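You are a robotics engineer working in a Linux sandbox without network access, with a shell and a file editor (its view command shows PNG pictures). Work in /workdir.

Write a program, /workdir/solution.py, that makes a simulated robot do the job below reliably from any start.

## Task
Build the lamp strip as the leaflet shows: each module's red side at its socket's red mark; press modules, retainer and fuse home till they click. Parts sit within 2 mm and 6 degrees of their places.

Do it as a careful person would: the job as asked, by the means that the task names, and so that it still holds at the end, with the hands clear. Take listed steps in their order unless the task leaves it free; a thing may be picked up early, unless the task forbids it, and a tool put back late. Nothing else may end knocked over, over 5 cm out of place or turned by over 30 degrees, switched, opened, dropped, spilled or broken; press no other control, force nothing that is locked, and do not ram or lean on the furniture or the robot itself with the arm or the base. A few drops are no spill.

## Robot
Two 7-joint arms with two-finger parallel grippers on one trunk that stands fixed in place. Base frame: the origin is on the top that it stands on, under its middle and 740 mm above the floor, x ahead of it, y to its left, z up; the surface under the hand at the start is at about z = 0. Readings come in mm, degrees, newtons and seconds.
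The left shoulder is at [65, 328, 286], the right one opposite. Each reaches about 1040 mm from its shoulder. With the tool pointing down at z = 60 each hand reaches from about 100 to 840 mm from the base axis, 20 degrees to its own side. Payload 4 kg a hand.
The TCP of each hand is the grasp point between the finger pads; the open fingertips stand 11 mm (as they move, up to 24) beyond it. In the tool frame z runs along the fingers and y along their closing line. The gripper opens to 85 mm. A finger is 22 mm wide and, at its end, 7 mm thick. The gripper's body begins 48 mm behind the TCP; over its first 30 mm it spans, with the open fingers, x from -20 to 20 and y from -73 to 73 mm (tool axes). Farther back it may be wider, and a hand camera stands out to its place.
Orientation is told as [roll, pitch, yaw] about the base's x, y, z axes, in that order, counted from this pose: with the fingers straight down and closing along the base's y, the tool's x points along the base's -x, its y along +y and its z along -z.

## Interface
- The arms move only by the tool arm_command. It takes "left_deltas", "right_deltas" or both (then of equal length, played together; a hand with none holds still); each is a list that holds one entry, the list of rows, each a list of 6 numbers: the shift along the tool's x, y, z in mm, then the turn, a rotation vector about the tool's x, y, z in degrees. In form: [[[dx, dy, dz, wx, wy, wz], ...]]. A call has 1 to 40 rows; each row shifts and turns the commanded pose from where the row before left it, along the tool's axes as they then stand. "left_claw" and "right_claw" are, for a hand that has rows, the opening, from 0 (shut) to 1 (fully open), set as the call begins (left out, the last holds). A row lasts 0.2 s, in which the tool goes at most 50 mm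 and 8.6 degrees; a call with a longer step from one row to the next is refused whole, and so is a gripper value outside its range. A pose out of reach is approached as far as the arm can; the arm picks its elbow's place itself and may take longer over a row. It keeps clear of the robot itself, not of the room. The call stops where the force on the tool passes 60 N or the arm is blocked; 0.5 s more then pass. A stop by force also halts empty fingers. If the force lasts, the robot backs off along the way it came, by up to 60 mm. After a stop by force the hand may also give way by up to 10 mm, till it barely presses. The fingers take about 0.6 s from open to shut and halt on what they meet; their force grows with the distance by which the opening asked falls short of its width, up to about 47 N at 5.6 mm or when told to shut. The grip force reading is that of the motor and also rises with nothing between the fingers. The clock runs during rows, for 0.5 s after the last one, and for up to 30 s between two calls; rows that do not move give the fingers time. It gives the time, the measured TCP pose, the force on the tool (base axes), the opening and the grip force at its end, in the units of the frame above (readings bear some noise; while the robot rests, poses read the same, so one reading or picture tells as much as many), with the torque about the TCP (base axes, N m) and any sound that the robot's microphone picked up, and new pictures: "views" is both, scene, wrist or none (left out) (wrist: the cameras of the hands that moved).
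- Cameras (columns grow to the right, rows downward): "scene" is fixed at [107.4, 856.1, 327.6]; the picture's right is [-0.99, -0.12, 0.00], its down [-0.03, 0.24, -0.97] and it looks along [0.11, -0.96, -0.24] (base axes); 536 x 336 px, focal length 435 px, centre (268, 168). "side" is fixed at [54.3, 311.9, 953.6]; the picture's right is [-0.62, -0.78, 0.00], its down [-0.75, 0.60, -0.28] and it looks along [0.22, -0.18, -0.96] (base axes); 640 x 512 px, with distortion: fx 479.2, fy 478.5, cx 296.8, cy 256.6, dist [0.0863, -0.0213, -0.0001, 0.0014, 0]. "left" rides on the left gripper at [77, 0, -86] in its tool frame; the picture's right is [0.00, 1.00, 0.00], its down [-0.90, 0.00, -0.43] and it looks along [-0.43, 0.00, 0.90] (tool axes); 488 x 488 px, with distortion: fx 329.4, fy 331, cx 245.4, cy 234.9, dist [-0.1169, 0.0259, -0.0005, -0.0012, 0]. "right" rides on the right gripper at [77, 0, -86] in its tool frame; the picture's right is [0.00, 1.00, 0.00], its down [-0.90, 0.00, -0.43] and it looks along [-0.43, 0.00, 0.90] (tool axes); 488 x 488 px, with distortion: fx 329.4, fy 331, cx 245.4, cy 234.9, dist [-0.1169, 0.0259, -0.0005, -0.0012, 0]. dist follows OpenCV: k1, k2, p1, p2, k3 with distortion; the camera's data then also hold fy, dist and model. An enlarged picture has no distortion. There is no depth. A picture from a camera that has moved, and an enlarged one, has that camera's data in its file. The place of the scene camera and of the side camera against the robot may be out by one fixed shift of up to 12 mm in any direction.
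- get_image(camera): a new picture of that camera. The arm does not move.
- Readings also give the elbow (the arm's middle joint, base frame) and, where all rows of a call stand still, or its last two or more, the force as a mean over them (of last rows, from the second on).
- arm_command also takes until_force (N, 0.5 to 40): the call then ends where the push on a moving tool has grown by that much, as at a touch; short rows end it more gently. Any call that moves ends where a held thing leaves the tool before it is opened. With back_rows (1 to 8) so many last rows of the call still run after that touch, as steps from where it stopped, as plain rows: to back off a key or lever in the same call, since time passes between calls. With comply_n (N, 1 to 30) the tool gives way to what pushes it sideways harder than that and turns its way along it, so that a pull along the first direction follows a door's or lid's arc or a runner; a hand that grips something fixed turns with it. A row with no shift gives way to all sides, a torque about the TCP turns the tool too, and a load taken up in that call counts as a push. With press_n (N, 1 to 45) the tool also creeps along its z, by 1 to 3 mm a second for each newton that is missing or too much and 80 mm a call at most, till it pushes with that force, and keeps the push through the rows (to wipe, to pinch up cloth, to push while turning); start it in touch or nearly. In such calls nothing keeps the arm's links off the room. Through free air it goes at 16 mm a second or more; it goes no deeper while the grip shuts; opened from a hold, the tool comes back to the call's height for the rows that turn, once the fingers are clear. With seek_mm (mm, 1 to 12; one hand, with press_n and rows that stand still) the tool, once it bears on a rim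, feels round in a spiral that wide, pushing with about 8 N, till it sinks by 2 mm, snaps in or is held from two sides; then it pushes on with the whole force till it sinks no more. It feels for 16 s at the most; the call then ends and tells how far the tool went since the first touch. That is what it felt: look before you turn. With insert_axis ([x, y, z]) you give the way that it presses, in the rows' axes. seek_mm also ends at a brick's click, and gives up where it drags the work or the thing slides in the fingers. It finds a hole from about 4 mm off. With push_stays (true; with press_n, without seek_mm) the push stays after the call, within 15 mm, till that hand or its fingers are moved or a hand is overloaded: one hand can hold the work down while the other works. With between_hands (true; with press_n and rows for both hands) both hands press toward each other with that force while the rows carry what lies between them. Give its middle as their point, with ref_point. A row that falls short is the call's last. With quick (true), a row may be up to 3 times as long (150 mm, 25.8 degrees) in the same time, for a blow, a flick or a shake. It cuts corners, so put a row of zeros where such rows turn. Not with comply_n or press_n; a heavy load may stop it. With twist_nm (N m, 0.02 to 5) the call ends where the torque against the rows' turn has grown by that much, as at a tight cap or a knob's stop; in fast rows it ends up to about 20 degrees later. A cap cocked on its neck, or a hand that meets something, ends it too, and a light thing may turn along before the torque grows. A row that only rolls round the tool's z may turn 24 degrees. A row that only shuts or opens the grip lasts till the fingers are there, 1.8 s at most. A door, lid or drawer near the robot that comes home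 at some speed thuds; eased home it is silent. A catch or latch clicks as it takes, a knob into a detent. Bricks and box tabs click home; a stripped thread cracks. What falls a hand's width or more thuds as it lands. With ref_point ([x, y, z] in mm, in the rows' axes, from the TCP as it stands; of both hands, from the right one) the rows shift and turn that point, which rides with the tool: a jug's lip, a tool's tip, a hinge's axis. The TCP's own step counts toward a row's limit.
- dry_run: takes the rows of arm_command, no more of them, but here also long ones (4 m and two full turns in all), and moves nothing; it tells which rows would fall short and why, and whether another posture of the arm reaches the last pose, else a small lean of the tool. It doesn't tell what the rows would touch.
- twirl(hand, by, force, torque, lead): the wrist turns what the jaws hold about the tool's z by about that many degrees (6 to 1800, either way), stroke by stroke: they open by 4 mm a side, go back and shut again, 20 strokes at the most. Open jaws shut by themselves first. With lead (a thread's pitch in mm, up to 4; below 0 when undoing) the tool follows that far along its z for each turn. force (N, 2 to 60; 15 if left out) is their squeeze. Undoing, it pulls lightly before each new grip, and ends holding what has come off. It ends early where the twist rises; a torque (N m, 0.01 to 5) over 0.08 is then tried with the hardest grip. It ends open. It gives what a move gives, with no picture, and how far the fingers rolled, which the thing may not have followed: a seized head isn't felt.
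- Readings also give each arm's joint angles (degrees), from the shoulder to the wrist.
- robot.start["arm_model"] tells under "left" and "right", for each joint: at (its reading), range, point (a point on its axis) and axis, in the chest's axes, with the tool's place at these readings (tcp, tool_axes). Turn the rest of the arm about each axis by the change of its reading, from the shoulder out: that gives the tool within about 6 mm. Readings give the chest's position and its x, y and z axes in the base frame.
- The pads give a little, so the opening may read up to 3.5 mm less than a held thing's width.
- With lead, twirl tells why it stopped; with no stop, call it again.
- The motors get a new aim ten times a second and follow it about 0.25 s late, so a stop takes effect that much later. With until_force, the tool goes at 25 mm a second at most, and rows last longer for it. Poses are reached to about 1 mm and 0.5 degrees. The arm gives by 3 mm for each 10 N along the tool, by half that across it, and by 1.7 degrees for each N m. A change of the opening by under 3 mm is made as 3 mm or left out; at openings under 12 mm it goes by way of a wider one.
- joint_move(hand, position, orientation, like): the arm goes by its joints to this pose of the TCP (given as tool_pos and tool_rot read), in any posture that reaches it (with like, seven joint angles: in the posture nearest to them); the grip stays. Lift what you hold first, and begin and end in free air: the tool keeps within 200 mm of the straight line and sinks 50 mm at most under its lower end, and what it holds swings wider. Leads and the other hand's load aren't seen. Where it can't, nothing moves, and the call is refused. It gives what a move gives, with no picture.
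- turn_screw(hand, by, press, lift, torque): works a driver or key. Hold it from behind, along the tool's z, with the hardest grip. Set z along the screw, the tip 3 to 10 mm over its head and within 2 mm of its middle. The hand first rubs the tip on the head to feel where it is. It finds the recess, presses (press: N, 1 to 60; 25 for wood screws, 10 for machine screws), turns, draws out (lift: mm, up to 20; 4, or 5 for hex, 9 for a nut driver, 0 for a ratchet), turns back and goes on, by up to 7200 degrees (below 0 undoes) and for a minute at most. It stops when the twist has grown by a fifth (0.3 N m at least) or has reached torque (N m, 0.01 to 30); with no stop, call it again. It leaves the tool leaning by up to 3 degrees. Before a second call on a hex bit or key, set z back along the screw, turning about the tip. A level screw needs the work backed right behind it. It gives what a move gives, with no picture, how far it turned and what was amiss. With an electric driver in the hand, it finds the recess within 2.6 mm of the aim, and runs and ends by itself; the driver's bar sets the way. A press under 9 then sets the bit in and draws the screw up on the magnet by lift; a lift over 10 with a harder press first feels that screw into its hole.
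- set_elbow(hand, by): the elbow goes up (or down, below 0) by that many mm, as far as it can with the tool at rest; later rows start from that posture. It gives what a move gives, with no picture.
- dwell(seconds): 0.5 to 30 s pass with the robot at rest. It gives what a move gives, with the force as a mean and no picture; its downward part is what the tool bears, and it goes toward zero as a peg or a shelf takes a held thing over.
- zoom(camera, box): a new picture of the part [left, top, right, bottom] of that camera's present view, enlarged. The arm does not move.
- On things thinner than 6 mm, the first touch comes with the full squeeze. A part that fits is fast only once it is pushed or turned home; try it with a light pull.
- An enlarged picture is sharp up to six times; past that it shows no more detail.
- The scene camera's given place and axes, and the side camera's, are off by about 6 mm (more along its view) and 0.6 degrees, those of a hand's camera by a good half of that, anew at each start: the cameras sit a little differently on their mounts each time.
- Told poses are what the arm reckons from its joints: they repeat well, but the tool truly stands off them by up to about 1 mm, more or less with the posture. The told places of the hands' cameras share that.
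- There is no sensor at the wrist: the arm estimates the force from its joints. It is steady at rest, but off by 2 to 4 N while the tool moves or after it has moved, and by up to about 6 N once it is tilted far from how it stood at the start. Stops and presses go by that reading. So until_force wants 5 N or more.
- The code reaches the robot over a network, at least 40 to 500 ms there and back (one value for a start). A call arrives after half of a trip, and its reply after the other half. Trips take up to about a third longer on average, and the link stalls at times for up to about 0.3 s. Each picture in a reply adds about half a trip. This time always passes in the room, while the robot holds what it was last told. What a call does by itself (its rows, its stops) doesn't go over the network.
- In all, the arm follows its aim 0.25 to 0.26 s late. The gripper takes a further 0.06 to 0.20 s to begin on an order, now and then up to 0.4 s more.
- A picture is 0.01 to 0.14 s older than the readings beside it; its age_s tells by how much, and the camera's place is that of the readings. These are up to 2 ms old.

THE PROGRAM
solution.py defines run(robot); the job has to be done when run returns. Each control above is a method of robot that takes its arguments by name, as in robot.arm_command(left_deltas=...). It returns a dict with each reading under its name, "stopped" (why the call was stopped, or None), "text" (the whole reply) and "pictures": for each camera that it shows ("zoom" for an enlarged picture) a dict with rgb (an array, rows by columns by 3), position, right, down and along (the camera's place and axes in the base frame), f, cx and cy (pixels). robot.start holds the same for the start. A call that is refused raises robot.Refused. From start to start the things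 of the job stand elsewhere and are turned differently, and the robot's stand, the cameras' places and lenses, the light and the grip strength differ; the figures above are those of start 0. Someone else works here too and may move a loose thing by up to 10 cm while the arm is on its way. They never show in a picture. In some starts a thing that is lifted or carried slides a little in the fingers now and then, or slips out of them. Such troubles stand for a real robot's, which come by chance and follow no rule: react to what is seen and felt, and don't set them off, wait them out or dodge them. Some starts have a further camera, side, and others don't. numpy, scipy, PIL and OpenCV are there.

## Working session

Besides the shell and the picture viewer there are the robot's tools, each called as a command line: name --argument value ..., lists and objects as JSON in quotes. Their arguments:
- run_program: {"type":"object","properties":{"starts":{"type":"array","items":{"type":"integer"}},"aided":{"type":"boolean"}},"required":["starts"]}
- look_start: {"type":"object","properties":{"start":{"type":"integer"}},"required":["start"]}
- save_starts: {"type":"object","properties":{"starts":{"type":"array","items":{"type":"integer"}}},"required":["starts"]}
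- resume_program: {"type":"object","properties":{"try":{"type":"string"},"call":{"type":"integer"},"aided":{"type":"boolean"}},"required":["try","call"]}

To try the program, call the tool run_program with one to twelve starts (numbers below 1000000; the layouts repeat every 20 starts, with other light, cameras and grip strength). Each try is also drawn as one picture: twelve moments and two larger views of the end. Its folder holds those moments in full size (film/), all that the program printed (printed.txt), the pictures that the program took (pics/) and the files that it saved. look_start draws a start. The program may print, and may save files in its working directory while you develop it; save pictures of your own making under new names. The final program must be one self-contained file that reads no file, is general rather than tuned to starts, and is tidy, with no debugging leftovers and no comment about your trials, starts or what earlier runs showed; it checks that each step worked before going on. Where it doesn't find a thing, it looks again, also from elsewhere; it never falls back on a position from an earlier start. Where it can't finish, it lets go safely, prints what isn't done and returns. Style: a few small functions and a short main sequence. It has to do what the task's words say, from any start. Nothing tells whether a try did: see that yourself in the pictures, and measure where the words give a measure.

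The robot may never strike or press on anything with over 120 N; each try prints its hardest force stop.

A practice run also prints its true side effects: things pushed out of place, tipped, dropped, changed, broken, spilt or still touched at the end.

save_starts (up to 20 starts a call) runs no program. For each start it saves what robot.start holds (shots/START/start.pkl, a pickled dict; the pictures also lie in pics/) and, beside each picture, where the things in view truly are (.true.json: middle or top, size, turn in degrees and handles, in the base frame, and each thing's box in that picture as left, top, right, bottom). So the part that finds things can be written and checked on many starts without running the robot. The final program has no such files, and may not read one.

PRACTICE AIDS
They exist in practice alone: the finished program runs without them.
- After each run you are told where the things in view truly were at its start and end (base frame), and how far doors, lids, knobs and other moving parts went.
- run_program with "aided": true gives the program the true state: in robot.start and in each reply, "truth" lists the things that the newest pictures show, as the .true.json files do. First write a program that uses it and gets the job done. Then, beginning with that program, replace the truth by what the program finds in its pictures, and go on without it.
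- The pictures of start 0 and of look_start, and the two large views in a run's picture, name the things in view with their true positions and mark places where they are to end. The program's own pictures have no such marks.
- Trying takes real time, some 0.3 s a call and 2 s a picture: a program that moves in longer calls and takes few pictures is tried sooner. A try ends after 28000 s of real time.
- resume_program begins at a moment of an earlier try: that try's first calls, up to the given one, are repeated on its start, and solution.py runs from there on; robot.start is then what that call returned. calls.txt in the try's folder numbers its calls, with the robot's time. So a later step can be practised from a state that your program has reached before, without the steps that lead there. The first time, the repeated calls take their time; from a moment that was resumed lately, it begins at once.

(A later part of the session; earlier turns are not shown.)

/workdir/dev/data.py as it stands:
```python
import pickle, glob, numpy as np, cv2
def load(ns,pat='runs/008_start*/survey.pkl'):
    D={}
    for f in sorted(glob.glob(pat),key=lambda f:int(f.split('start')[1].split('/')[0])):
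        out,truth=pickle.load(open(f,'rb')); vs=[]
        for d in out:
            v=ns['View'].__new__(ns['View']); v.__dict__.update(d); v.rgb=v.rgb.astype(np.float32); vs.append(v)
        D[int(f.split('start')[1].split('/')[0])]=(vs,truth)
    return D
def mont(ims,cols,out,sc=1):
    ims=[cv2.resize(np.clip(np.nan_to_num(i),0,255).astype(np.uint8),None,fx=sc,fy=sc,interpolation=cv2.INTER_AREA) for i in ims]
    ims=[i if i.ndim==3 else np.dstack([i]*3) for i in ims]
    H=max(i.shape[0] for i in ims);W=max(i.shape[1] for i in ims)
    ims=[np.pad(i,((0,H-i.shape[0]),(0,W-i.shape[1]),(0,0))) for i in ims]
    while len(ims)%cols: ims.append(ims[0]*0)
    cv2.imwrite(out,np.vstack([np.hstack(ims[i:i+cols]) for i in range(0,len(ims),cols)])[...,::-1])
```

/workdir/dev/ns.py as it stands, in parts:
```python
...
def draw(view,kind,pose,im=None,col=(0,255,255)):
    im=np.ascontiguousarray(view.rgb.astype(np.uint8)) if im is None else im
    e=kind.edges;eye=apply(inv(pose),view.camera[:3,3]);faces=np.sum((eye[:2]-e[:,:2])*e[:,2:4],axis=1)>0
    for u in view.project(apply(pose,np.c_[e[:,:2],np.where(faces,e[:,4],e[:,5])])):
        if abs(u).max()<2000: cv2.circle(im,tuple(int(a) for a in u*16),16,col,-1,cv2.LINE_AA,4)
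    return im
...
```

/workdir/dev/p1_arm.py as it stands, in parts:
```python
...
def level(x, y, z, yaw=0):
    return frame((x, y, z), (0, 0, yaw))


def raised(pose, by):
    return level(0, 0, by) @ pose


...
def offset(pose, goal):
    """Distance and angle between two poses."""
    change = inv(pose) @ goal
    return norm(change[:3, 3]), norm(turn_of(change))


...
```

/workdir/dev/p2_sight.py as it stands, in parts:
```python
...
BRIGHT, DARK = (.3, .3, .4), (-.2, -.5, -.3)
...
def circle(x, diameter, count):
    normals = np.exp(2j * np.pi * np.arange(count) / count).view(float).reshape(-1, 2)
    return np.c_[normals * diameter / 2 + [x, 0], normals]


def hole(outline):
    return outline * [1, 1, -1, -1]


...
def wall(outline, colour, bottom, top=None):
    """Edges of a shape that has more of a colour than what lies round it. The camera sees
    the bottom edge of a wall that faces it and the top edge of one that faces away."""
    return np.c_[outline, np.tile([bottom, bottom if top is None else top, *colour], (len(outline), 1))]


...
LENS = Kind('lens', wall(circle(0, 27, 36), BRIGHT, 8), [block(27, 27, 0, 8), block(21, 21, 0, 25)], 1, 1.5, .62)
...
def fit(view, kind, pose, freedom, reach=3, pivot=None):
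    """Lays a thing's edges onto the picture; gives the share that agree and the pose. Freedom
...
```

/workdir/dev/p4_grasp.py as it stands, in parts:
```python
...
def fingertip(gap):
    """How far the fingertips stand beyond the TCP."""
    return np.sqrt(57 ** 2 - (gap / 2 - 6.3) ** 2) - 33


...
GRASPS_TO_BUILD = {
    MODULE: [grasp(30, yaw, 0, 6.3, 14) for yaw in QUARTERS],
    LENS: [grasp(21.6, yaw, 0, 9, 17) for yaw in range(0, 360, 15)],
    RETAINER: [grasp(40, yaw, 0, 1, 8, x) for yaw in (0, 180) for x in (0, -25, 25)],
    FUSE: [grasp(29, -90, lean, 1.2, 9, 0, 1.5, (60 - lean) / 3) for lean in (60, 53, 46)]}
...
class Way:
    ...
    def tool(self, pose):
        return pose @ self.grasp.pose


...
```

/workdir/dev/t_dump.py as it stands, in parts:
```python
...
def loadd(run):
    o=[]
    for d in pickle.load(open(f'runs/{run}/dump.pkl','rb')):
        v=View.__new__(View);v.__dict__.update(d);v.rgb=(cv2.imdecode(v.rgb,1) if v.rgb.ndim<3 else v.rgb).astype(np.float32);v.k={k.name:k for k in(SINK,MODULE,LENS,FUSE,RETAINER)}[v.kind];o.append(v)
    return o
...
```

```bash
cd /workdir/dev; cat p5_work.py
```

```text
# ---------------------------------------------------------------- taking and leaving parts

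def approach(bench, kind, seats):
    """Brings a hand over a part, and chooses anew if the part lies otherwise than was thought."""
    for _ in range(4):
        way = choose(bench, kind, [bench.sink.pose @ seat for seat in seats])
        part, former = way.part, way.part.pose
        way.hand.travel(on_high(way.tool(former)), gap=way.gaps[0])
        bench.locate(way.hand, part)
        cost, gap = room(bench, way.hand, part, part.pose, way.grasp)
        shift, turn = offset(former, part.pose)
        if cost < np.inf and shift < 12 and turn < 20:
            return replace(way, gaps=(gap, way.gaps[1]))
    raise Trouble(f'the {kind.name} keeps moving')


def hover(way):
    """Lines the open fingers up just over the part; gives the tool's pose."""
    hand, part = way.hand, way.part
    above = level(0, 0, 22)
    hand.travel(on_high(way.tool(part.pose @ above)), gap=way.gaps[0])
    if not hand.move(way.tool(part.pose @ above), until_force=12):
        raise Trouble(f'something is in the way over the {part.kind.name}')
    for left in (3, 2, 1, 0):
        view = hand.look(part.place, part.kind.radius + 15)
        share, pose = fit(view, part.kind, part.pose, (3, 3, 1, 1, 1, 3), 2)
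        dump(view, tag='hover', kind=part.kind.name, part=pose, share=share)  #dbg
        if share < .6 * part.kind.sure or offset(pose, part.pose)[0] > 4:
            raise Trouble(f'the {part.kind.name} has been moved')
        part.pose = like(pose, part.pose, part.kind.period)
        note('  hover', share, offset(view.tool, way.tool(part.pose @ above)), part.place)  #dbg
        if not left or offset(view.tool, way.tool(part.pose @ above))[0] < 1:
            return view.tool
        hand.command(rows_between(view.tool, way.tool(part.pose @ above), 5, 3))


def take(way):
    """Grips the part and lifts it."""
    hand, part = way.hand, way.part
    if not hand.command(rows_between(hover(way), way.tool(part.pose), 4, 3), until_force=10):
        raise Trouble(f'the fingers met something beside the {part.kind.name}')
    hand.command([STILL] * 4, gap=0)
    note('  gap', hand.reading('finger_gap'), hand.reading('grasp_force'), hand.reading('contact_force'))  #dbg
    check_hold(way)
    way.origin = part.pose
    hand.move(raised(hand.pose, 25), step=10)
    measure_held(way)


def check_hold(way):
    if not -4.5 < way.hand.reading('finger_gap') - way.grasp.width < 2:
        note('gap', way.hand.reading('finger_gap'))  #dbg
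        raise Trouble(f'the {way.part.kind.name} is not rightly in the fingers')


HELD = {MODULE: (MODULE, (3, 1, 3, 1.5, 6, 1.5)), RETAINER: (RETAINER, (3, 1, 3, 1.5, 6, 1.5)),
        LENS: (HELD_LENS, (.7, .7, 2, 1, 1, 1)), FUSE: (HELD_FUSE, (3, 1, 3, .3, .5, .3))}


def measure_held(way):
    """Measures the held part, which may have slid in the fingers; gives the tool's pose."""
    check_hold(way)
    hand, part = way.hand, way.part
    model, freedom = HELD[part.kind]
    view = hand.look((hand.pose @ inv(way.grasp.pose))[:3, 3], part.kind.radius + 20)
    pads = view.tool @ level(0, 0, fingertip(way.grasp.width) - 4)
    facing = level(0, 0, 0, heading(way.grasp.pose[:3, 0]) * (part.kind is LENS))
    former = view.tool @ inv(way.grasp.pose) @ facing
    fits = [fit(view, model, raised(former, -slide), freedom, 1.5, pads) for slide in (0, 2, 4, 6, 8, -2, -4)]
    share, pose = max(fits, key=lambda match: match[0] - offset(match[1], former)[0] / 100)
    note('  in hand', share, pose[:3, 3] - former[:3, 3], turn_of(inv(view.tool) @ pose @ inv(former) @ view.tool))  #dbg
    dump(view, tag='hand', kind=part.kind.name, part=pose, share=share)  #dbg
    if share < .6 * model.sure:
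        raise Trouble(f'the {part.kind.name} has shifted in the fingers')
    part.pose = pose @ inv(facing)
    way.grasp = replace(way.grasp, pose=inv(part.pose) @ view.tool)
    return view.tool


def let_go(way, gap):
    way.hand.command([STILL] * 3, gap=gap)
    way.origin = None
    way.hand.move(on_high(way.hand.pose), step=15)


def set_down(way, pose, gap):
    way.hand.travel(on_high(way.tool(pose)))
    way.hand.move(raised(way.tool(pose), -4), until_force=6)
    let_go(way, gap)
    way.part.pose = pose


# ---------------------------------------------------------------- building parts in

LEAD = {MODULE: 7.5, LENS: 8, RETAINER: 20, FUSE: 15}       # a part is lined up this high over its seat
RIM = {MODULE: 3.2, LENS: 3.6, RETAINER: 6, FUSE: 10.7}     # if it bears higher than this, it has missed
PRESS_POINTS = {MODULE: [(0, 0, 20)], RETAINER: [(30, 0, 8), (-30, 0, 8)], FUSE: [(0, 10, 4.5)]}


def upright(tool, position):
    return pointing_down(position, heading(tool[:3, 1]) + 90)


def find_seat(bench, way, local):
    """Carries the part over the sink and measures where its seat now is."""
    hand, tool = way.hand, way.tool(bench.sink.pose @ local)
    lookout = on_high(upright(tool, tool[:3, 3]))
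    if way.part.kind is RETAINER:
        lookout = min((lookout @ level(0, y, 0) for y in (-75, 75)), key=hand.strain)
    hand.travel(lookout)
    bench.locate(hand, bench.sink)
    measure_held(way)
    return bench.sink.pose @ local


def line_up(way, goal):
    """Brings the held part to a pose; gives the tool's pose."""
    hand, part = way.hand, way.part
    hand.travel(on_high(way.tool(goal)))
    hand.move(raised(way.tool(goal), 3), until_force=12)
    for left in (3, 2, 1, 0):
        tool = measure_held(way)
        note('  miss', part.place - goal[:3, 3], turn_of(part.pose @ inv(goal)))  #dbg
        if not left or norm((part.place - goal[:3, 3]) / (1, 1, 3)) < .6 and offset(part.pose, goal)[1] < .8:
            return tool
        hand.command(rows_between(tool, way.tool(goal), 5, 3), until_force=15)


def enter(way, seat):
    """Lowers the part till it bears; says whether it has found its way in."""
    hand, part = way.hand, way.part
    tool = line_up(way, raised(seat, LEAD[part.kind]))
    hand.heard = ''
    down = rows_between(tool, raised(tool, seat[2, 3] - part.place[2] - 8), 2, 3)
    if hand.command(down, until_force=16 if part.kind is FUSE else 8):
        note('  no touch')  #dbg
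        return 'snap' in hand.heard
    measure_held(way)
    note('  touch', part.place - seat[:3, 3], turn_of(part.pose @ inv(seat)), hand.reading('contact_force'))  #dbg
    return 'snap' in hand.heard or part.place[2] - seat[2, 3] < RIM[part.kind]


def press_from_above(way, point):
    """Presses on a place of the part with the fingertips."""
    hand = way.hand
    touch = upright(hand.pose, point + (0, 0, fingertip(8)))
    hand.travel(raised(touch, 12), gap=8)
    if not hand.move(raised(touch, -8), step=2, until_force=8):
        hand.move(raised(hand.pose, -14), step=1)
        note('  top press', hand.reading('contact_force'), hand.pose[:3, 3] - touch[:3, 3])  #dbg
    hand.move(on_high(hand.pose), step=15)


def check_seated(way, seat):
    part = way.part
    view = way.hand.look(seat[:3, 3], part.kind.radius + 40)
    share, pose = fit(view, part.kind, seat, (3, 3, 1, 3, 3, 3), 2)
    dump(view, tag='after', kind=part.kind.name, part=pose, share=share, seat=seat)  #dbg
    note('  after', share, (inv(seat) @ pose)[:3, 3], turn_of(inv(seat) @ pose).round(1))  #dbg
    shift, turn = offset(like(pose, seat, part.kind.period), seat)
    if part.kind is LENS and (share < .5 or shift > 3.5 or turn > 8):
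        raise Trouble(f'the {part.kind.name} does not sit in its place')


def build_in(bench, way):
    hand, part = way.hand, way.part
    local = inv(bench.sink.pose) @ way.goal
    for nudge in ((0, 0), (0, 0), (1.2, 0), (-1.2, 0), (0, 1), (0, -1)):
        seat = find_seat(bench, way, level(*nudge, 0) @ local)
        if enter(way, seat):
            break
    else:
        raise Trouble(f'the {part.kind.name} does not go in')
    if part.kind in PRESS_POINTS:
        hand.command([STILL] * 12, press_n=45, insert_axis=(-hand.pose[2, :3]).tolist())
        note('  press', hand.reading('contact_force'), hand.reading('finger_gap'), (hand.pose @ inv(way.grasp.pose))[:3, 3] - seat[:3, 3])  #dbg
    let_go(way, way.gaps[1])
    for point in PRESS_POINTS.get(part.kind, []) * 2:
        if 'snap' not in hand.heard:
            press_from_above(way, apply(seat, point))
    if part.kind in PRESS_POINTS and 'snap' not in hand.heard:
        raise Trouble(f'the {part.kind.name} has not clicked')
    check_seated(way, seat)
    bench.built_in(part, local)


def fit_part(bench, kind, seats):
    """Builds in one part of this kind, after shifting it to a better place if it needs that."""
    for _ in range(3):
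        way = bench.way = approach(bench, kind, seats)
        take(way)
        if way.final:
            return build_in(bench, way)
        set_down(way, way.goal, way.gaps[1])
    raise Trouble(f'the {kind.name} lies badly wherever it is put')


# ---------------------------------------------------------------- the job

FUSE_ON_END = frame((0, 0, 23), (0, 0, 90)) @ frame(turn=(90, 0, 0)) @ level(0, 0, -4.5)
STEPS = [*((MODULE, [level(x, 0, 0)]) for x in SOCKETS),
         *((LENS, [level(x, 0, 15, yaw) for yaw in range(0, 360, 30)]) for x in SOCKETS),
         (RETAINER, [level(-20, 0, 23.4, yaw) for yaw in (0, 180)]),
         (FUSE, [level(HOLDER, 0, 0, yaw) @ FUSE_ON_END for yaw in (0, 180)])]


def free_hand(bench):
    """Lays back a part that is still held, and takes the hand up."""
    way, bench.way = bench.way, None
    if way and way.hand.reading('finger_gap') > 8:
        if way.origin is None:
            let_go(way, max(way.hand.reading('finger_gap'), min(way.gaps)))
        else:
            set_down(way, way.origin, way.gaps[0])
    elif way:
        way.hand.move(on_high(way.hand.pose), step=15)


def persist(bench, step, *arguments):
    """Does a step; after a trouble it looks over the bench again, from elsewhere, and tries anew."""
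    for shift in (None, (0, 0), (40, 50), (-40, -50), (40, -50), (-40, 50)):
        try:
            if shift:
                bench.survey(shift)
            return step(*arguments)
        except Trouble as trouble:
            reason = trouble
            note('TROUBLE', trouble, 'at', bench.working.reply['clock'])  #dbg
            print('Trouble:', trouble)
            free_hand(bench)
    raise reason


def run(robot):
    bench, steps = Bench(robot), list(STEPS)
    try:
        for hand in bench.hands:
            hand.unfold()
            hand.park()
        persist(bench, bench.survey)
        for hand in reversed(bench.hands):
            persist(bench, bench.calibrate, hand)
        persist(bench, bench.survey)
        while steps:
            persist(bench, fit_part, bench, *steps[0])
            steps.pop(0)
        bench.working.park()
        print('The lamp strip is built.')
    except (Trouble, robot.Refused) as trouble:
        print(f'Not built in: {", ".join(kind.name for kind, _ in steps)} ({trouble})')
    finally:  #dbg
        import pickle; pickle.dump(DUMP, open('dump.pkl', 'wb')); open('log.txt', 'w').write('\n'.join(LOG) + '\n')  #dbg
```

```bash
cd /workdir/dev; cat ns.py t_dump.py t_plan.py sum.sh; ls ../runs | tail -20; ls /tmp/M.pkl; nproc
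```

```text
import glob,sys,numpy as np,cv2
sys.path.insert(0,'/workdir/dev')
for f in sorted(glob.glob('/workdir/dev/p[0-9]_*.py')): exec(compile(open(f).read(),f,'exec'))
import data
np.set_printoptions(suppress=True,precision=2,linewidth=170)
def draw(view,kind,pose,im=None,col=(0,255,255)):
    im=np.ascontiguousarray(view.rgb.astype(np.uint8)) if im is None else im
    e=kind.edges;eye=apply(inv(pose),view.camera[:3,3]);faces=np.sum((eye[:2]-e[:,:2])*e[:,2:4],axis=1)>0
    for u in view.project(apply(pose,np.c_[e[:,:2],np.where(faces,e[:,4],e[:,5])])):
        if abs(u).max()<2000: cv2.circle(im,tuple(int(a) for a in u*16),16,col,-1,cv2.LINE_AA,4)
    return im
KN={'sink':SINK,'module':MODULE,'frosted':LENS,'fuse':FUSE,'retainer':RETAINER}
def kind_of(t): return next((k for n,k in KN.items() if n in t['name']),None)
import pickle,collections
def recal(D,M):
    for s in D:
        for v in D[s][0]: v.camera=v.told@M[s,v.hand][0]
def edge_stats(kind,items,reach=1):
    """mean miss (model outside of the real edge = positive) by group"""
    G=collections.defaultdict(list)
    for v,P in items:
        eye=apply(inv(P),v.camera[:3,3])
        groups=collections.defaultdict(list)
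        for i,e in enumerate(kind.edges):
            n=tuple(e[2:4].round(1)) if abs(e[2:4]).max()==1 and (e[4],e[5]) not in((14,20.5),(5,8)) else ('o',np.sign(e[2:4]@(e[:2]-[60*round(e[0]/60),0])))
            groups[(tuple(e[4:].tolist()),tuple(map(str,n)),bool(e[4]!=e[5] and (eye[:2]-e[:2])@e[2:4]>0))].append(i)
        for k,i in groups.items():
            m=trace(v,kind.edges[i],P,reach)(inv(v.camera)@P)
            G[k]+=list(m)+[np.nan]*(len(i)-len(m))
    for k in sorted(G):
        a=np.array(G[k]);b=a[np.isfinite(a)]
        if len(b): print(k[0],*k[1],'faces' if k[2] else '','n=%d seen %.2f med %.2f mad %.2f'%(len(a),len(b)/len(a),np.median(b),np.median(abs(b-np.median(b)))))
def refine(builder,G,items,free=(0,1,5),reaches=(2,1.2,.8,.5,.4),fixed=()):
    keys=[k for k in G if k not in fixed];g0=np.array([G[k] for k in keys],float);n=len(free)
    x=np.r_[g0,np.zeros(n*len(items))]
    def pose(x,i):
        c=np.zeros(6);c[list(free)]=x[len(keys)+n*i:][:n];return items[i][1]@frame(c[:3],c[3:])
    for reach in reaches:
        e=builder(**{**G,**dict(zip(keys,x))})
        C=[]
        for i,(v,P) in enumerate(items):
            f=trace(v,e,pose(x,i),reach);c=dict(zip(f.__code__.co_freevars,[a.cell_contents for a in f.__closure__]))
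            c['low']=c['points'][:,2]==e[:,4];C.append(c)
        def res(x):
            e=builder(**{**G,**dict(zip(keys,x))});o=[]
            for i,c in enumerate(C):
                p=np.c_[e[:,:2],np.where(c['low'],e[:,4],e[:,5])]
                o.append((np.sum((items[i][0].project(apply(pose(x,i),p))-c['found'])*c['across'],1)/c['scale'])[c['seen']])
            return np.r_[np.concatenate(o),(x[:len(keys)]-g0)*.1]
        r=least_squares(res,x,loss='cauchy',f_scale=reach/4,max_nfev=8);x=r.x
    out={**G,**dict(zip(keys,x.round(2).tolist()))};print(out,'median',np.median(abs(r.fun)).round(3))
    return out,[(v,pose(x,i)) for i,(v,_) in enumerate(items)]
exec(open('dev/ns.py').read())
def loadd(run):
    o=[]
    for d in pickle.load(open(f'runs/{run}/dump.pkl','rb')):
        v=View.__new__(View);v.__dict__.update(d);v.rgb=(cv2.imdecode(v.rgb,1) if v.rgb.ndim<3 else v.rgb).astype(np.float32);v.k={k.name:k for k in(SINK,MODULE,LENS,FUSE,RETAINER)}[v.kind];o.append(v)
    return o
def show(V,idx,cols=5,sc=.6,dots=True):
    ims=[]
    for i in idx:
        v=V[i];im=draw(v,v.k,v.part) if dots else np.ascontiguousarray(v.rgb.astype(np.uint8));cv2.putText(im,'%d %s %.2f'%(i,v.tag,v.share),(5,25),0,.9,(255,255,0),2);ims.append(im)
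    data.mont(ims,cols,'/tmp/a.png',sc)
exec(open('dev/ns.py').read())
import time
D=data.load(globals());M=pickle.load(open('/tmp/M.pkl','rb'));recal(D,M)
class R: pass
for s in map(int,sys.argv[1:]):
    r=R();r.start=pickle.load(open(f'shots/{s}/start.pkl','rb'))
    b=Bench(r);b.overview=lambda *a:[v for v in D[s][0] if v.tag=='wide']
    LOG.clear();t=time.time();b.survey();print(s,'%.1f s'%(time.time()-t),[(l.split()[1][:3],l.split('[')[0].split()[-1],l.split(']')[0].split()[-1]) for l in LOG])
    for h in b.hands: h.can_follow=lambda p:True;h.park=lambda:0
    for kind,seats in STEPS:
        t=time.time()
        try:
            w=choose(b,kind,[b.sink.pose@x for x in seats]);o=LOG[-1].split('lean')[0]+LOG[-1].split('lean')[1][:3]
            if not w.final:
                w.part.pose=w.goal;w=choose(b,kind,[b.sink.pose@x for x in seats]);o+=' => '+LOG[-1].split('lean')[0]+LOG[-1].split('lean')[1][:3]
            b.built_in(w.part,inv(b.sink.pose)@w.goal)
        except Trouble as e: o=str(e)
        if w.cost>4 or '=>' in o or 'no ' in o or time.time()-t>3:print('   ',o,'%.1f s'%(time.time()-t))
#!/bin/bash
# one line per part
for d in "$@"; do echo "== $d"; python3 - "$d" <<'P'
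import sys,re
out=[]
for l in open(sys.argv[1]+'/log.txt'):
    l=re.sub(r'\s+',' ',l.strip()).replace('[ ','[').replace(' ]',']')
    if l.startswith('way'): w=l.split();out.append('\n%s%s %s c%s'%(w[1][:3],'' if w[2]=='True' else '-shift',w[3][0],w[5]))
    elif l.startswith('touch'): out.append('T'+l.split(']')[0].split()[-1])
    elif l.startswith('in hand'):
        v=[float(x) for x in l.split('[')[1].split(']')[0].split()]
        if max(map(abs,v))>2 or float(l.split()[2])<.4: out.append('slid(%s %s)'%(l.split()[2],v))
    elif l.startswith('after'): out.append('A'+l[6:])
    elif l.startswith(('TROUBLE','top press','no touch','gap ')) and not re.match(r'gap \S+ \S+',l): out.append('<'+l[:70]+'>')
    elif l.startswith('>>') and ('heard' in l or 'changed by' not in l): out.append('snap' if "None ['heard: snap']" in l else '{'+l[3:110]+'}')
print(' '.join(out).strip())
P
done
012_start0
012_start10
012_start14
012_start2
013_start0
013_start10
013_start2
014_start20
014_start21
014_start22
014_start23
014_start24
014_start25
014_start26
014_start27
014_start28
014_start29
014_start30
014_start31
015_start28
/tmp/M.pkl
2
```

```bash
cd /workdir; cat runs/014_start21/log.txt | cut -c1-220
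```

```text
found heat sink 0.86 [299.2 142.6  40.4] -90
found retainer 0.77 [418.8 143.   22.9] 90
found module 0.79 [233.3 257.4   8.1] -179
found module 0.74 [362.4 392.7   4.3] -94
found module 0.74 [441.6 343.5   6. ] 67
found fuse 1.0 [487.2 -83.1   9. ] 150
found stand 1.0 [420.8 -58.3   5.9] 0
found lens 1.0 [179.9  36.    5.8] 4
found lens 1.0 [296.  -41.5   5.8] 3
found lens 0.89 [ 352.5 -129.4    5.7] -12
located heat sink 0.86 [290.  143.8  37.2] -90.0 moved 9.24
located heat sink 0.97 [297.4 145.6  35.6] -89.9 moved 7.62
located heat sink 0.91 [293.3 136.5  34.8] -89.9 moved 10.02
mount left [-1.5 -4.2 -5.7] [-0.35  0.1  -0.01] [295.4 141.2  38.8] 0.06
located heat sink 0.93 [297.7 141.4  41.1] -89.8 moved 2.27
located heat sink 0.94 [298.2 139.6  40.9] -89.6 moved 1.83
located heat sink 0.91 [295.1 142.3  40.5] -89.7 moved 4.07
mount right [ 1.6 -0.   3.1] [-0.19 -0.53  0.12] [296.6 141.1  38.2] 0.06
found heat sink 0.88 [295.5 141.7  37.6] -90
found retainer 0.83 [416.6 140.2  20. ] 90
found module 0.84 [231.4 255.4   6.6] -179
found module 0.77 [443.6 346.5   6.1] 68
found module 0.74 [359.2 388.8   3.1] -94
found fuse 1.0 [484.5 -84.5   7. ] 150
found stand 1.0 [416.8 -58.1   6.4] 0
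found lens 1.0 [178.4  34.8   5.7] 6
found lens 1.0 [296.7 -42.8   8.7] 0
found lens 0.97 [ 350.1 -129.9    5.7] 13
way module True right cost 2.34 [44 44] [231. 255.   7.] [295. 222.  38.] lean 0 [ 72.  53.   0.  74.  -4.  48. -69.] [67. 52.  0. 70.  0. 57. 23.]
located module 0.93 [232.  254.2   6.4] -179.2 moved 1.33
  hover 0.94 [2.   0.56] [231.79 253.92   6.31]
  hover 0.96 [0.74 0.36] [231.9  254.06   6.08]
  gap 30.0 45.9 [0.4, -1.8, 1.6]
  in hand 0.74 [ 0.44  0.   -0.77] [0.12 0.22 0.07]
located heat sink 0.58 [296.8 140.9  37.6] -90.0 moved 1.54
  in hand 0.74 [-0.02 -0.19 -0.18] [ 0.06 -0.28 -0.07]
  in hand 0.73 [-0.   -0.12 -0.14] [ 0.04 -0.08 -0.1 ]
  miss [1.33 1.21 2.67] [ 0.17  0.07 -0.03]
  in hand 0.74 [0.02 0.04 0.02] [-0.06  0.11  0.01]
  miss [-0.22  0.38  0.03] [ 0.25  0.01 -0.02]
     >> 201.8 stopped in row 7 (right hand): the force on the tool changed by as much as was asked []
  in hand 0.74 [-0.   -0.04 -0.01] [-0.01 -0.1   0.03]
  touch [-0.43  0.37  1.1 ] [ 0.17 -0.   -0.05] [-1.1, -1.1, 2.5]
     >> 205.4 None ['heard: snap']
  press [-6.0, -17.4, 44.0] 30.0 [-1.37 -0.69  0.53]
  after 0.93 [ 0.36 -0.81  0.36] [ 0.3 -0.   0.1]
way module True left cost 3.29 [44 44] [444. 347.   6.] [297. 161.  38.] lean 0 [  0.  36.   0. 118.   6.  27. -74.] [ 36.  25.   0. 134.   0.  22.  54.]
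located module 0.99 [443.4 344.6   7.2] 67.3 moved 1.94
  hover 0.99 [1.8  0.46] [443.8  344.51   6.95]
  hover 0.97 [0.39 0.12] [443.53 344.66   6.74]
  gap 30.0 45.5 [1.3, 0.1, 1.9]
  in hand 0.69 [-0.21 -0.24 -0.2 ] [ 0.15  0.23 -0.14]
located heat sink 0.67 [295.1 140.3  38.5] -89.8 moved 1.85
  in hand 0.71 [-0.    0.18 -0.23] [ 0.04  0.06 -0.01]
  in hand 0.71 [ 0.03  0.11 -0.11] [ 0.07 -0.05  0.03]
  miss [0.34 2.42 3.12] [ 0.33 -0.23  0.21]
  in hand 0.7 [-0.02  0.04 -0.05] [-0.06  0.02 -0.03]
  miss [ 0.08 -0.37  0.18] [0.1  0.28 0.27]
     >> 245.9 stopped in row 6 (left hand): the force on the tool changed by as much as was asked []
  in hand 0.71 [0.03 0.01 0.01] [ 0.1   0.01 -0.02]
  touch [-0.03  0.27  1.32] [0.12 0.15 0.28] [-0.1, 0.1, 3.0]
     >> 249.3 None ['heard: snap']
  press [-5.0, 6.8, 43.8] 30.0 [-0.56 -1.3  -0.76]
  after 0.96 [-0.59 -0.61  0.46] [ 0.4 -0.4  0.2]
way module True left cost 3.01 [44 44] [359. 389.   3.] [295. 100.  38.] lean 0 [ -9.  31.   0. 134.   9.  14.  94.] [ 45.  27.   0. 127.   1.  26.  45.]
located module 1.0 [357.6 385.9   7.4] -93.3 moved 3.32
  hover 0.99 [1.87 0.26] [357.53 385.26   7.39]
  hover 0.97 [0.53 0.19] [357.39 385.45   7.37]
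  gap 30.0 45.8 [1.3, 0.6, 2.4]
  in hand 0.69 [ 0.12  0.35 -0.76] [-0.05  0.14 -0.08]
located heat sink 0.65 [294.4 140.8  39.6] -89.7 moved 0.93
  in hand 0.71 [-0.08  0.1  -0.12] [-0.18  0.1  -0.07]
  in hand 0.66 [ 0.01  0.03 -0.03] [ 0.01 -0.06 -0.06]
  miss [0.55 1.45 4.12] [ 0.16 -0.16  0.1 ]
  in hand 0.69 [ 0.04 -0.11  0.03] [ 0.09  0.23 -0.01]
  miss [ 0.07 -0.02  0.  ] [-0.25  0.2  -0.32]
     >> 280.3 stopped in row 7 (left hand): the force on the tool changed by as much as was asked []
  in hand 0.7 [-0.02  0.02  0.03] [-0.06 -0.07 -0.  ]
  touch [-0.17 -0.55  0.5 ] [-0.2   0.24 -0.34] [-0.2, 0.7, 3.4]
     >> 283.7 None ['heard: snap']
  press [-5.8, 7.2, 45.8] 30.0 [-0.51 -1.63 -1.5 ]
  after 0.94 [ 0.15 -1.21 -0.21] [ 0.4 -0.2 -0.5]
way lens True right cost 1.85 [35.6 35.6] [178.  35.   6.] [294. 221.  55.] lean 0 [ 72.  35.   0. 118.  -0.  27.  -6.] [67. 50.  0. 69.  0. 60. 23.]
located lens 0.92 [175.8  36.6   3.6] 7.4 moved 3.24
  hover 0.97 [2.55 0.79] [175.3   36.09   1.89]
  hover 0.94 [1.14 0.41] [175.3   35.86   1.21]
  hover 0.94 [0.41 0.43] [175.07  35.81   0.94]
  gap 22.1 45.5 [0.5, -0.1, 2.0]
  in hand 0.79 [0.06 0.28 0.73] [ 0.13 -0.25 -0.  ]
located heat sink 0.56 [295.1 141.6  37.6] -89.9 moved 1.01
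  in hand 0.8 [-0.    0.27  0.37] [ 0.1  0.2 -0. ]
  in hand 0.81 [0.03 0.26 0.35] [0.11 0.31 0.  ]
  miss [2.17 0.9  2.53] [ 0.52 -0.1  -0.01]
  in hand 0.81 [-0.02  0.34  0.41] [0.01 0.35 0.  ]
  miss [0.31 0.65 1.31] [ 0.29  0.21 -0.03]
  in hand 0.81 [0.   0.05 0.04] [0.02 0.12 0.  ]
  miss [-0.69  0.01  0.1 ] [-0.08  0.05 -0.  ]
  in hand 0.81 [-0.   -0.07 -0.09] [-0.02 -0.05 -0.  ]
  miss [ 0.12  0.18 -0.3 ] [ 0.19 -0.4   0.03]
     >> 326.0 stopped in row 6 (right hand): the force on the tool changed by as much as was asked []
  in hand 0.84 [-0.    0.01 -0.01] [ 0.01  0.04 -0.  ]
  touch [-0.1   0.51  2.64] [ 0.18 -0.36 -0.03] [-0.9, -0.1, 2.3]
  after 0.72 [-0.43 -0.54  0.86] [-4.4  2.6 -0. ]
way lens True right cost 0.82 [35.6 35.6] [297. -43.   9.] [295. 162.  53.] lean 0 [ 50.  34.   0. 120.  -0.  26.  40.] [64. 45.  0. 83. -0. 52. 26.]
located lens 0.97 [297.7 -44.    6.4] -0.0 moved 1.54
  hover 0.97 [1.43 0.37] [297.49 -44.07   6.36]
  hover 0.97 [0.75 0.49] [297.46 -44.3    6.51]
  gap 21.6 45.7 [0.5, 0.2, 1.5]
  in hand 0.86 [0.04 1.19 0.87] [-0.12  0.28  0.  ]
located heat sink 0.7 [294.9 141.4  38.2] -90.0 moved 0.26
  in hand 0.87 [0.   0.34 0.43] [-0.04  0.29 -0.  ]
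  in hand 0.79 [0.05 0.27 0.37] [-0.03  0.36  0.  ]
  miss [1.25 1.15 2.41] [ 0.73 -0.24 -0.02]
  in hand 0.8 [-0.01  0.11  0.13] [-0.01  0.16 -0.  ]
  miss [-0.3   0.68  0.67] [ 0.26  0.06 -0.03]
  in hand 0.8 [0.01 0.08 0.09] [-0.03  0.1  -0.  ]
  miss [ 0.33 -0.15 -0.34] [-0.09 -0.18 -0.03]
     >> 355.9 stopped in row 7 (right hand): the force on the tool changed by as much as was asked []
  in hand 0.84 [-0.04  0.25  0.29] [-0.06  0.26 -0.  ]
  touch [-0.23  0.99  2.49] [ 0.51 -0.21  0.01] [-0.1, 0.6, 1.6]
  after 0.81 [-0.05 -0.26  0.3 ] [-5.2 -0.1 -0. ]
way lens True right cost 0.92 [35.6 35.6] [ 350. -130.    6.] [295. 101.  53.] lean 0 [ 34.  33.   0. 124.  -1.  23.   9.] [61. 39.  0. 95. -0. 46. 29.]
located lens 1.0 [ 349.6 -130.9    6. ] -0.5 moved 1.13
  hover 1.0 [1.57 0.13] [ 349.34 -131.36    6.43]
  hover 1.0 [0.86 0.15] [ 349.29 -131.34    6.41]
  gap 21.6 45.9 [0.6, -0.4, 1.0]
  in hand 0.82 [0.61 0.57 0.73] [ 0.04  0.26 -0.  ]
located heat sink 0.66 [294.8 141.4  38. ] -89.9 moved 0.04
  in hand 0.86 [0.01 0.72 0.96] [ 0.01  0.73 -0.  ]
  in hand 0.74 [0.02 0.05 0.02] [-0.01  0.22  0.  ]
  miss [1.52 0.54 2.49] [ 0.26 -0.08  0.05]
  in hand 0.75 [0.01 0.42 0.55] [-0.03  0.4   0.  ]
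  miss [-0.03  0.5   0.37] [ 0.63 -0.14  0.02]
     >> 384.9 stopped in row 7 (right hand): the force on the tool changed by as much as was asked []
  in hand 0.85 [-0.05  0.09  0.08] [-0.03  0.2  -0.  ]
  touch [0.04 1.29 2.92] [ 0.93 -0.15 -0.  ] [0.5, 0.3, 1.8]
  after 0.86 [-0.46 -0.09  0.37] [-2.5  4.7 -0. ]
way retainer True right cost 0.4 [54 54] [417. 140.  20.] [295. 161.  61.] lean 0 [53. 53.  0. 73.  0. 54. 37.] [64. 45.  0. 83. -0. 52. 26.]
located retainer 0.64 [416.8 141.1  18.5] 90.0 moved 0.93
  hover 0.53 [2.36 0.24] [416.51 141.57  18.19]
  hover 0.5 [0.64 0.33] [416.39 141.23  18.14]
  gap 40.1 46.0 [0.9, -0.8, 0.9]
  in hand 0.67 [ 0.08 -0.58 -0.35] [-0.46  0.03  0.  ]
located heat sink 0.55 [294.2 141.8  38.3] -89.9 moved 0.72
  in hand 0.68 [ 0.02 -0.28 -0.23] [0.17 0.06 0.03]
  in hand 0.42 [-0.06  0.71 -0.  ] [ 0.23 -0.22 -0.05]
  miss [1.46 1.85 2.39] [0.   0.02 0.53]
  in hand 0.52 [ 0.05 -0.19 -0.26] [-0.31 -0.06  0.04]
  miss [-0.29 -0.27  0.09] [-0.02 -0.28 -0.03]
     >> 412.9 stopped in row 14 (right hand): the force on the tool changed by as much as was asked []
  in hand 0.59 [-0.06 -0.07  0.01] [ 0.13  0.02 -0.06]
  touch [-0.05 -0.09  1.04] [-0.18 -0.21  0.03] [1.4, -1.2, 1.0]
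     >> 416.3 None ['heard: snap']
  press [-1.4, -16.7, 43.4] 40.1 [-0.84 -1.15  0.36]
  after 0.58 [-1.08 -0.28  0.06] [-2.5  0.   0. ]
way fuse False left cost 12.51 [43 43] [484. -84.   7.] [425. 319.   6.] lean 0 [44. 54.  0. 73.  0. 53. 75.] [  2.  35.   0. 122.  -0.  23.  58.]
located fuse 1.0 [482.9 -85.6   8.6] 150.3 moved 2.0
  hover 1.0 [2.28 0.47] [482.49 -86.1    8.24]
  hover 1.0 [0.98 0.29] [482.55 -85.9    8.23]
  gap 28.8 45.5 [1.3, -0.6, 0.7]
  in hand 0.91 [ 0.08  0.14 -0.11] [-0.03  0.27  0.03]
     >> 456.1 stopped in row 4 (left hand): the force on the tool changed by as much as was asked []
way fuse True right cost 9.57 [43 43] [425. 319.   6.] [294.  27.  61.] lean 60 [ 39.  76.   0.  54. -71.  65. 124.] [66. 53.  0. 76. 12. 79. 19.]
located fuse 1.0 [426.4 320.1   7.2] -149.7 moved 1.8
  hover 1.0 [1.94 0.24] [426.25 319.8    6.98]
  hover 1.0 [1.36 0.56] [426.36 319.97   6.88]
  hover 1.0 [0.5 0.1] [426.37 319.9    6.74]
  gap 28.8 46.0 [3.0, -2.4, -3.0]
  in hand 1.0 [ 0.28 -0.42 -0.23] [-0.04 -0.05  0.06]
located heat sink 0.42 [294.1 140.6  39. ] -89.8 moved 1.13
  in hand 1.0 [0.02 0.2  0.23] [-0.05 -0.    0.07]
  in hand 0.86 [ 0.02 -0.05 -0.02] [-0.02 -0.02  0.01]
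  miss [1.11 0.61 1.66] [ 0.29 -0.04 -0.01]
  in hand 0.77 [-0.01  0.02  0.  ] [-0.02 -0.03  0.01]
  miss [0.44 0.56 1.15] [-0.16 -0.27  0.01]
  in hand 0.77 [-0.01  0.    0.01] [-0.01 -0.02  0.  ]
  miss [-0.26 -0.08 -0.78] [ 0.23 -0.08  0.01]
     >> 499.7 stopped in row 9 (right hand): the force on the tool changed by as much as was asked []
  in hand 0.43 [-0.63 -7.64 -2.23] [-0.    0.02  0.01]
  touch [-0.63 -7.16  5.76] [ 0.31 -0.11 -0.03] [0.1, -2.5, 3.0]
  press [-4.9, -13.2, 44.9] 28.8 [-1.67 -8.46  4.9 ]
     >> 510.3 stopped in row 6 (right hand): the force on the tool changed by as much as was asked []
     >> 513.7 None ['heard: snap']
  top press [1.0, -4.3, 16.1] [1.84 0.97 0.45]
  after 0.52 [ 0.75 -1.9   0.67] [ 8.5 -0.3 -0.5]
```

```bash
cd /workdir; cat > dev/t_lens.py <<'E'
exec(open('dev/t_dump.py').read())
_rim,_barrel,_dome=circle(0,26.7,48),circle(0,21.9,48),circle(0,19.4,48)
A=replace(LENS,sure=.4,edges=np.vstack([wall(_rim[_rim[:,2]>.45],BRIGHT,8),wall(hole(_barrel[_barrel[:,2]>.45]),BRIGHT,8.2),wall(_dome[_dome[:,2]<-.45],BRIGHT,19.9)]))
G=GRASPS_TO_BUILD[LENS][0]
import glob
rows=[];ims=[]
for run in sorted(glob.glob('runs/014_*')):
    V=loadd(run.split('/')[1])
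    for i,v in enumerate(V):
        if v.tag=='hand' and v.kind=='lens' and V[i-1].tag=='hover':
            seq=[]
            for w in V[i:]:
                if w.tag=='hand': seq.append(w)
                elif w.tag=='after' or w.tag=='hover': break
            if v.tool[2,2]>-.99: continue
            o=[]
            for w in seq:
                former=w.tool@inv(G.pose);pads=w.tool@level(0,0,fingertip(21.6)-4)
                fits=[fit(w,A,raised(former,-s),(.5,.7,3,.3,.3,.3),1.5,pads) for s in (0,3,6,-3)]
                sh,P=max(fits,key=lambda m:m[0]-offset(m[1],former)[0]/100)
                d=(inv(former)@P)[:3,3];o.append(np.r_[sh,d])
                if w is seq[0]: ims.append(draw(w,A,P))
            o=np.array(o);print(run[-2:],len(o),'share',o[:,0].min().round(2),o[:,0].mean().round(2),'first',o[0,1:],'last',o[-1,1:],'sd',o[:,1:].std(0))
data.mont(ims[:15],5,'/tmp/a.png',.6)
E
python3 dev/t_lens.py
```

```text
20 5 share 0.88 0.9 first [ 0.78 -0.01  0.93] last [0.72 0.01 0.84] sd [0.02 0.02 0.04]
20 21 share 0.76 0.87 first [ 0.95 -0.02  0.73] last [ 0.96 -0.02  0.75] sd [0.04 0.01 0.06]
20 6 share 0.8 0.85 first [ 0.09 -0.18 -0.08] last [ 0.58 -0.14  0.88] sd [0.27 0.05 0.53]
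21 7 share 0.88 0.9 first [-0.33  0.03 -0.51] last [0.28 0.   0.61] sd [0.21 0.02 0.39]
21 6 share 0.86 0.89 first [0.74 0.02 0.25] last [0.77 0.02 0.32] sd [0.02 0.02 0.04]
21 5 share 0.86 0.89 first [ 0.13 -0.   -0.41] last [0.6  0.02 0.5 ] sd [0.18 0.02 0.36]
22 5 share 0.88 0.9 first [ 0.66 -0.07 -0.  ] last [ 0.7  -0.07  0.11] sd [0.04 0.01 0.08]
22 6 share 0.88 0.92 first [ 0.59 -0.09  0.15] last [ 0.66 -0.09  0.29] sd [0.04 0.01 0.08]
22 15 share 0.76 0.81 first [ 0.31 -0.1  -0.19] last [ 0.66 -0.09  0.53] sd [0.24 0.03 0.45]
22 7 share 0.73 0.8 first [ 0.2  -0.07  0.93] last [ 0.17 -0.09  1.02] sd [0.22 0.04 0.4 ]
23 6 share 0.84 0.9 first [-0.56 -0.08 -0.51] last [-0.   -0.07  0.61] sd [0.21 0.01 0.41]
23 5 share 0.9 0.92 first [ 0.43 -0.1   0.17] last [ 0.46 -0.07  0.23] sd [0.02 0.01 0.05]
23 5 share 0.75 0.82 first [-0.14 -0.22 -0.35] last [ 0.42 -0.23  0.69] sd [0.27 0.02 0.5 ]
24 7 share 0.84 0.93 first [ 0.38  0.04 -0.95] last [ 0.85 -0.01 -0.01] sd [0.24 0.03 0.48]
24 6 share 0.84 0.9 first [ 0.3  -0.    0.27] last [ 0.28 -0.01  0.26] sd [0.05 0.01 0.1 ]
24 10 share 0.84 0.86 first [ 0.25 -0.02 -1.26] last [ 0.73 -0.01 -0.27] sd [0.3  0.04 0.58]
25 5 share 0.88 0.91 first [ 0.21 -0.03  0.57] last [ 0.22 -0.02  0.61] sd [0.01 0.01 0.02]
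25 10 share 0.86 0.88 first [ 0.17 -0.03 -1.06] last [ 0.65 -0.03 -0.12] sd [0.23 0.01 0.46]
25 10 share 0.84 0.89 first [ 0.15 -0.04 -0.17] last [ 0.69 -0.02  0.88] sd [0.26 0.01 0.52]
26 7 share 0.86 0.91 first [ 0.18 -0.06 -0.42] last [ 0.6  -0.14  0.37] sd [0.16 0.02 0.29]
26 7 share 0.86 0.9 first [-0.23 -0.13 -0.03] last [ 0.16 -0.16  0.71] sd [0.14 0.02 0.26]
26 14 share 0.78 0.82 first [-0.5  -0.17  0.  ] last [-0.04 -0.16  0.88] sd [0.29 0.03 0.55]
27 6 share 0.88 0.9 first [0.34 0.14 1.08] last [0.18 0.18 0.81] sd [0.08 0.02 0.13]
27 5 share 0.84 0.89 first [0.27 0.17 0.64] last [0.32 0.17 0.71] sd [0.11 0.01 0.21]
27 7 share 0.84 0.89 first [-0.1   0.2  -0.76] last [0.43 0.17 0.29] sd [0.19 0.02 0.37]
29 7 share 0.9 0.92 first [0.25 0.08 0.71] last [ 0.3   0.11 -0.8 ] sd [0.04 0.01 0.5 ]
29 5 share 0.84 0.89 first [ 0.33  0.02 -0.7 ] last [0.78 0.05 0.18] sd [0.17 0.04 0.35]
29 15 share 0.78 0.84 first [-0.58  0.09 -0.98] last [0.02 0.07 0.12] sd [0.33 0.02 0.57]
30 13 share 0.82 0.84 first [0.59 0.08 0.66] last [0.58 0.08 0.71] sd [0.24 0.01 0.45]
30 5 share 0.73 0.8 first [-0.14  0.08 -0.55] last [0.34 0.05 0.53] sd [0.26 0.02 0.55]
30 7 share 0.69 0.76 first [ 0.3   0.12 -0.16] last [0.38 0.13 0.04] sd [0.18 0.01 0.34]
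30 7 share 0.78 0.82 first [-0.19  0.13 -0.76] last [0.47 0.12 0.57] sd [0.22 0.01 0.44]
30 13 share 0.76 0.82 first [ 0.04  0.17 -0.21] last [0.58 0.12 0.91] sd [0.16 0.02 0.32]
30 7 share 0.71 0.76 first [ 0.46  0.15 -0.9 ] last [0.96 0.11 0.16] sd [0.2  0.01 0.41]
30 13 share 0.71 0.78 first [ 0.2   0.15 -0.75] last [ 0.5   0.12 -0.11] sd [0.2  0.01 0.39]
31 5 share 0.82 0.87 first [ 0.33 -0.2  -0.26] last [ 0.5  -0.23  0.12] sd [0.2  0.02 0.42]
31 7 share 0.86 0.89 first [ 0.16 -0.2  -1.12] last [ 0.68 -0.2  -0.02] sd [0.24 0.04 0.52]
31 5 share 0.88 0.91 first [-0.01  0.02 -0.79] last [ 0.49 -0.01  0.25] sd [0.2  0.02 0.41]
```

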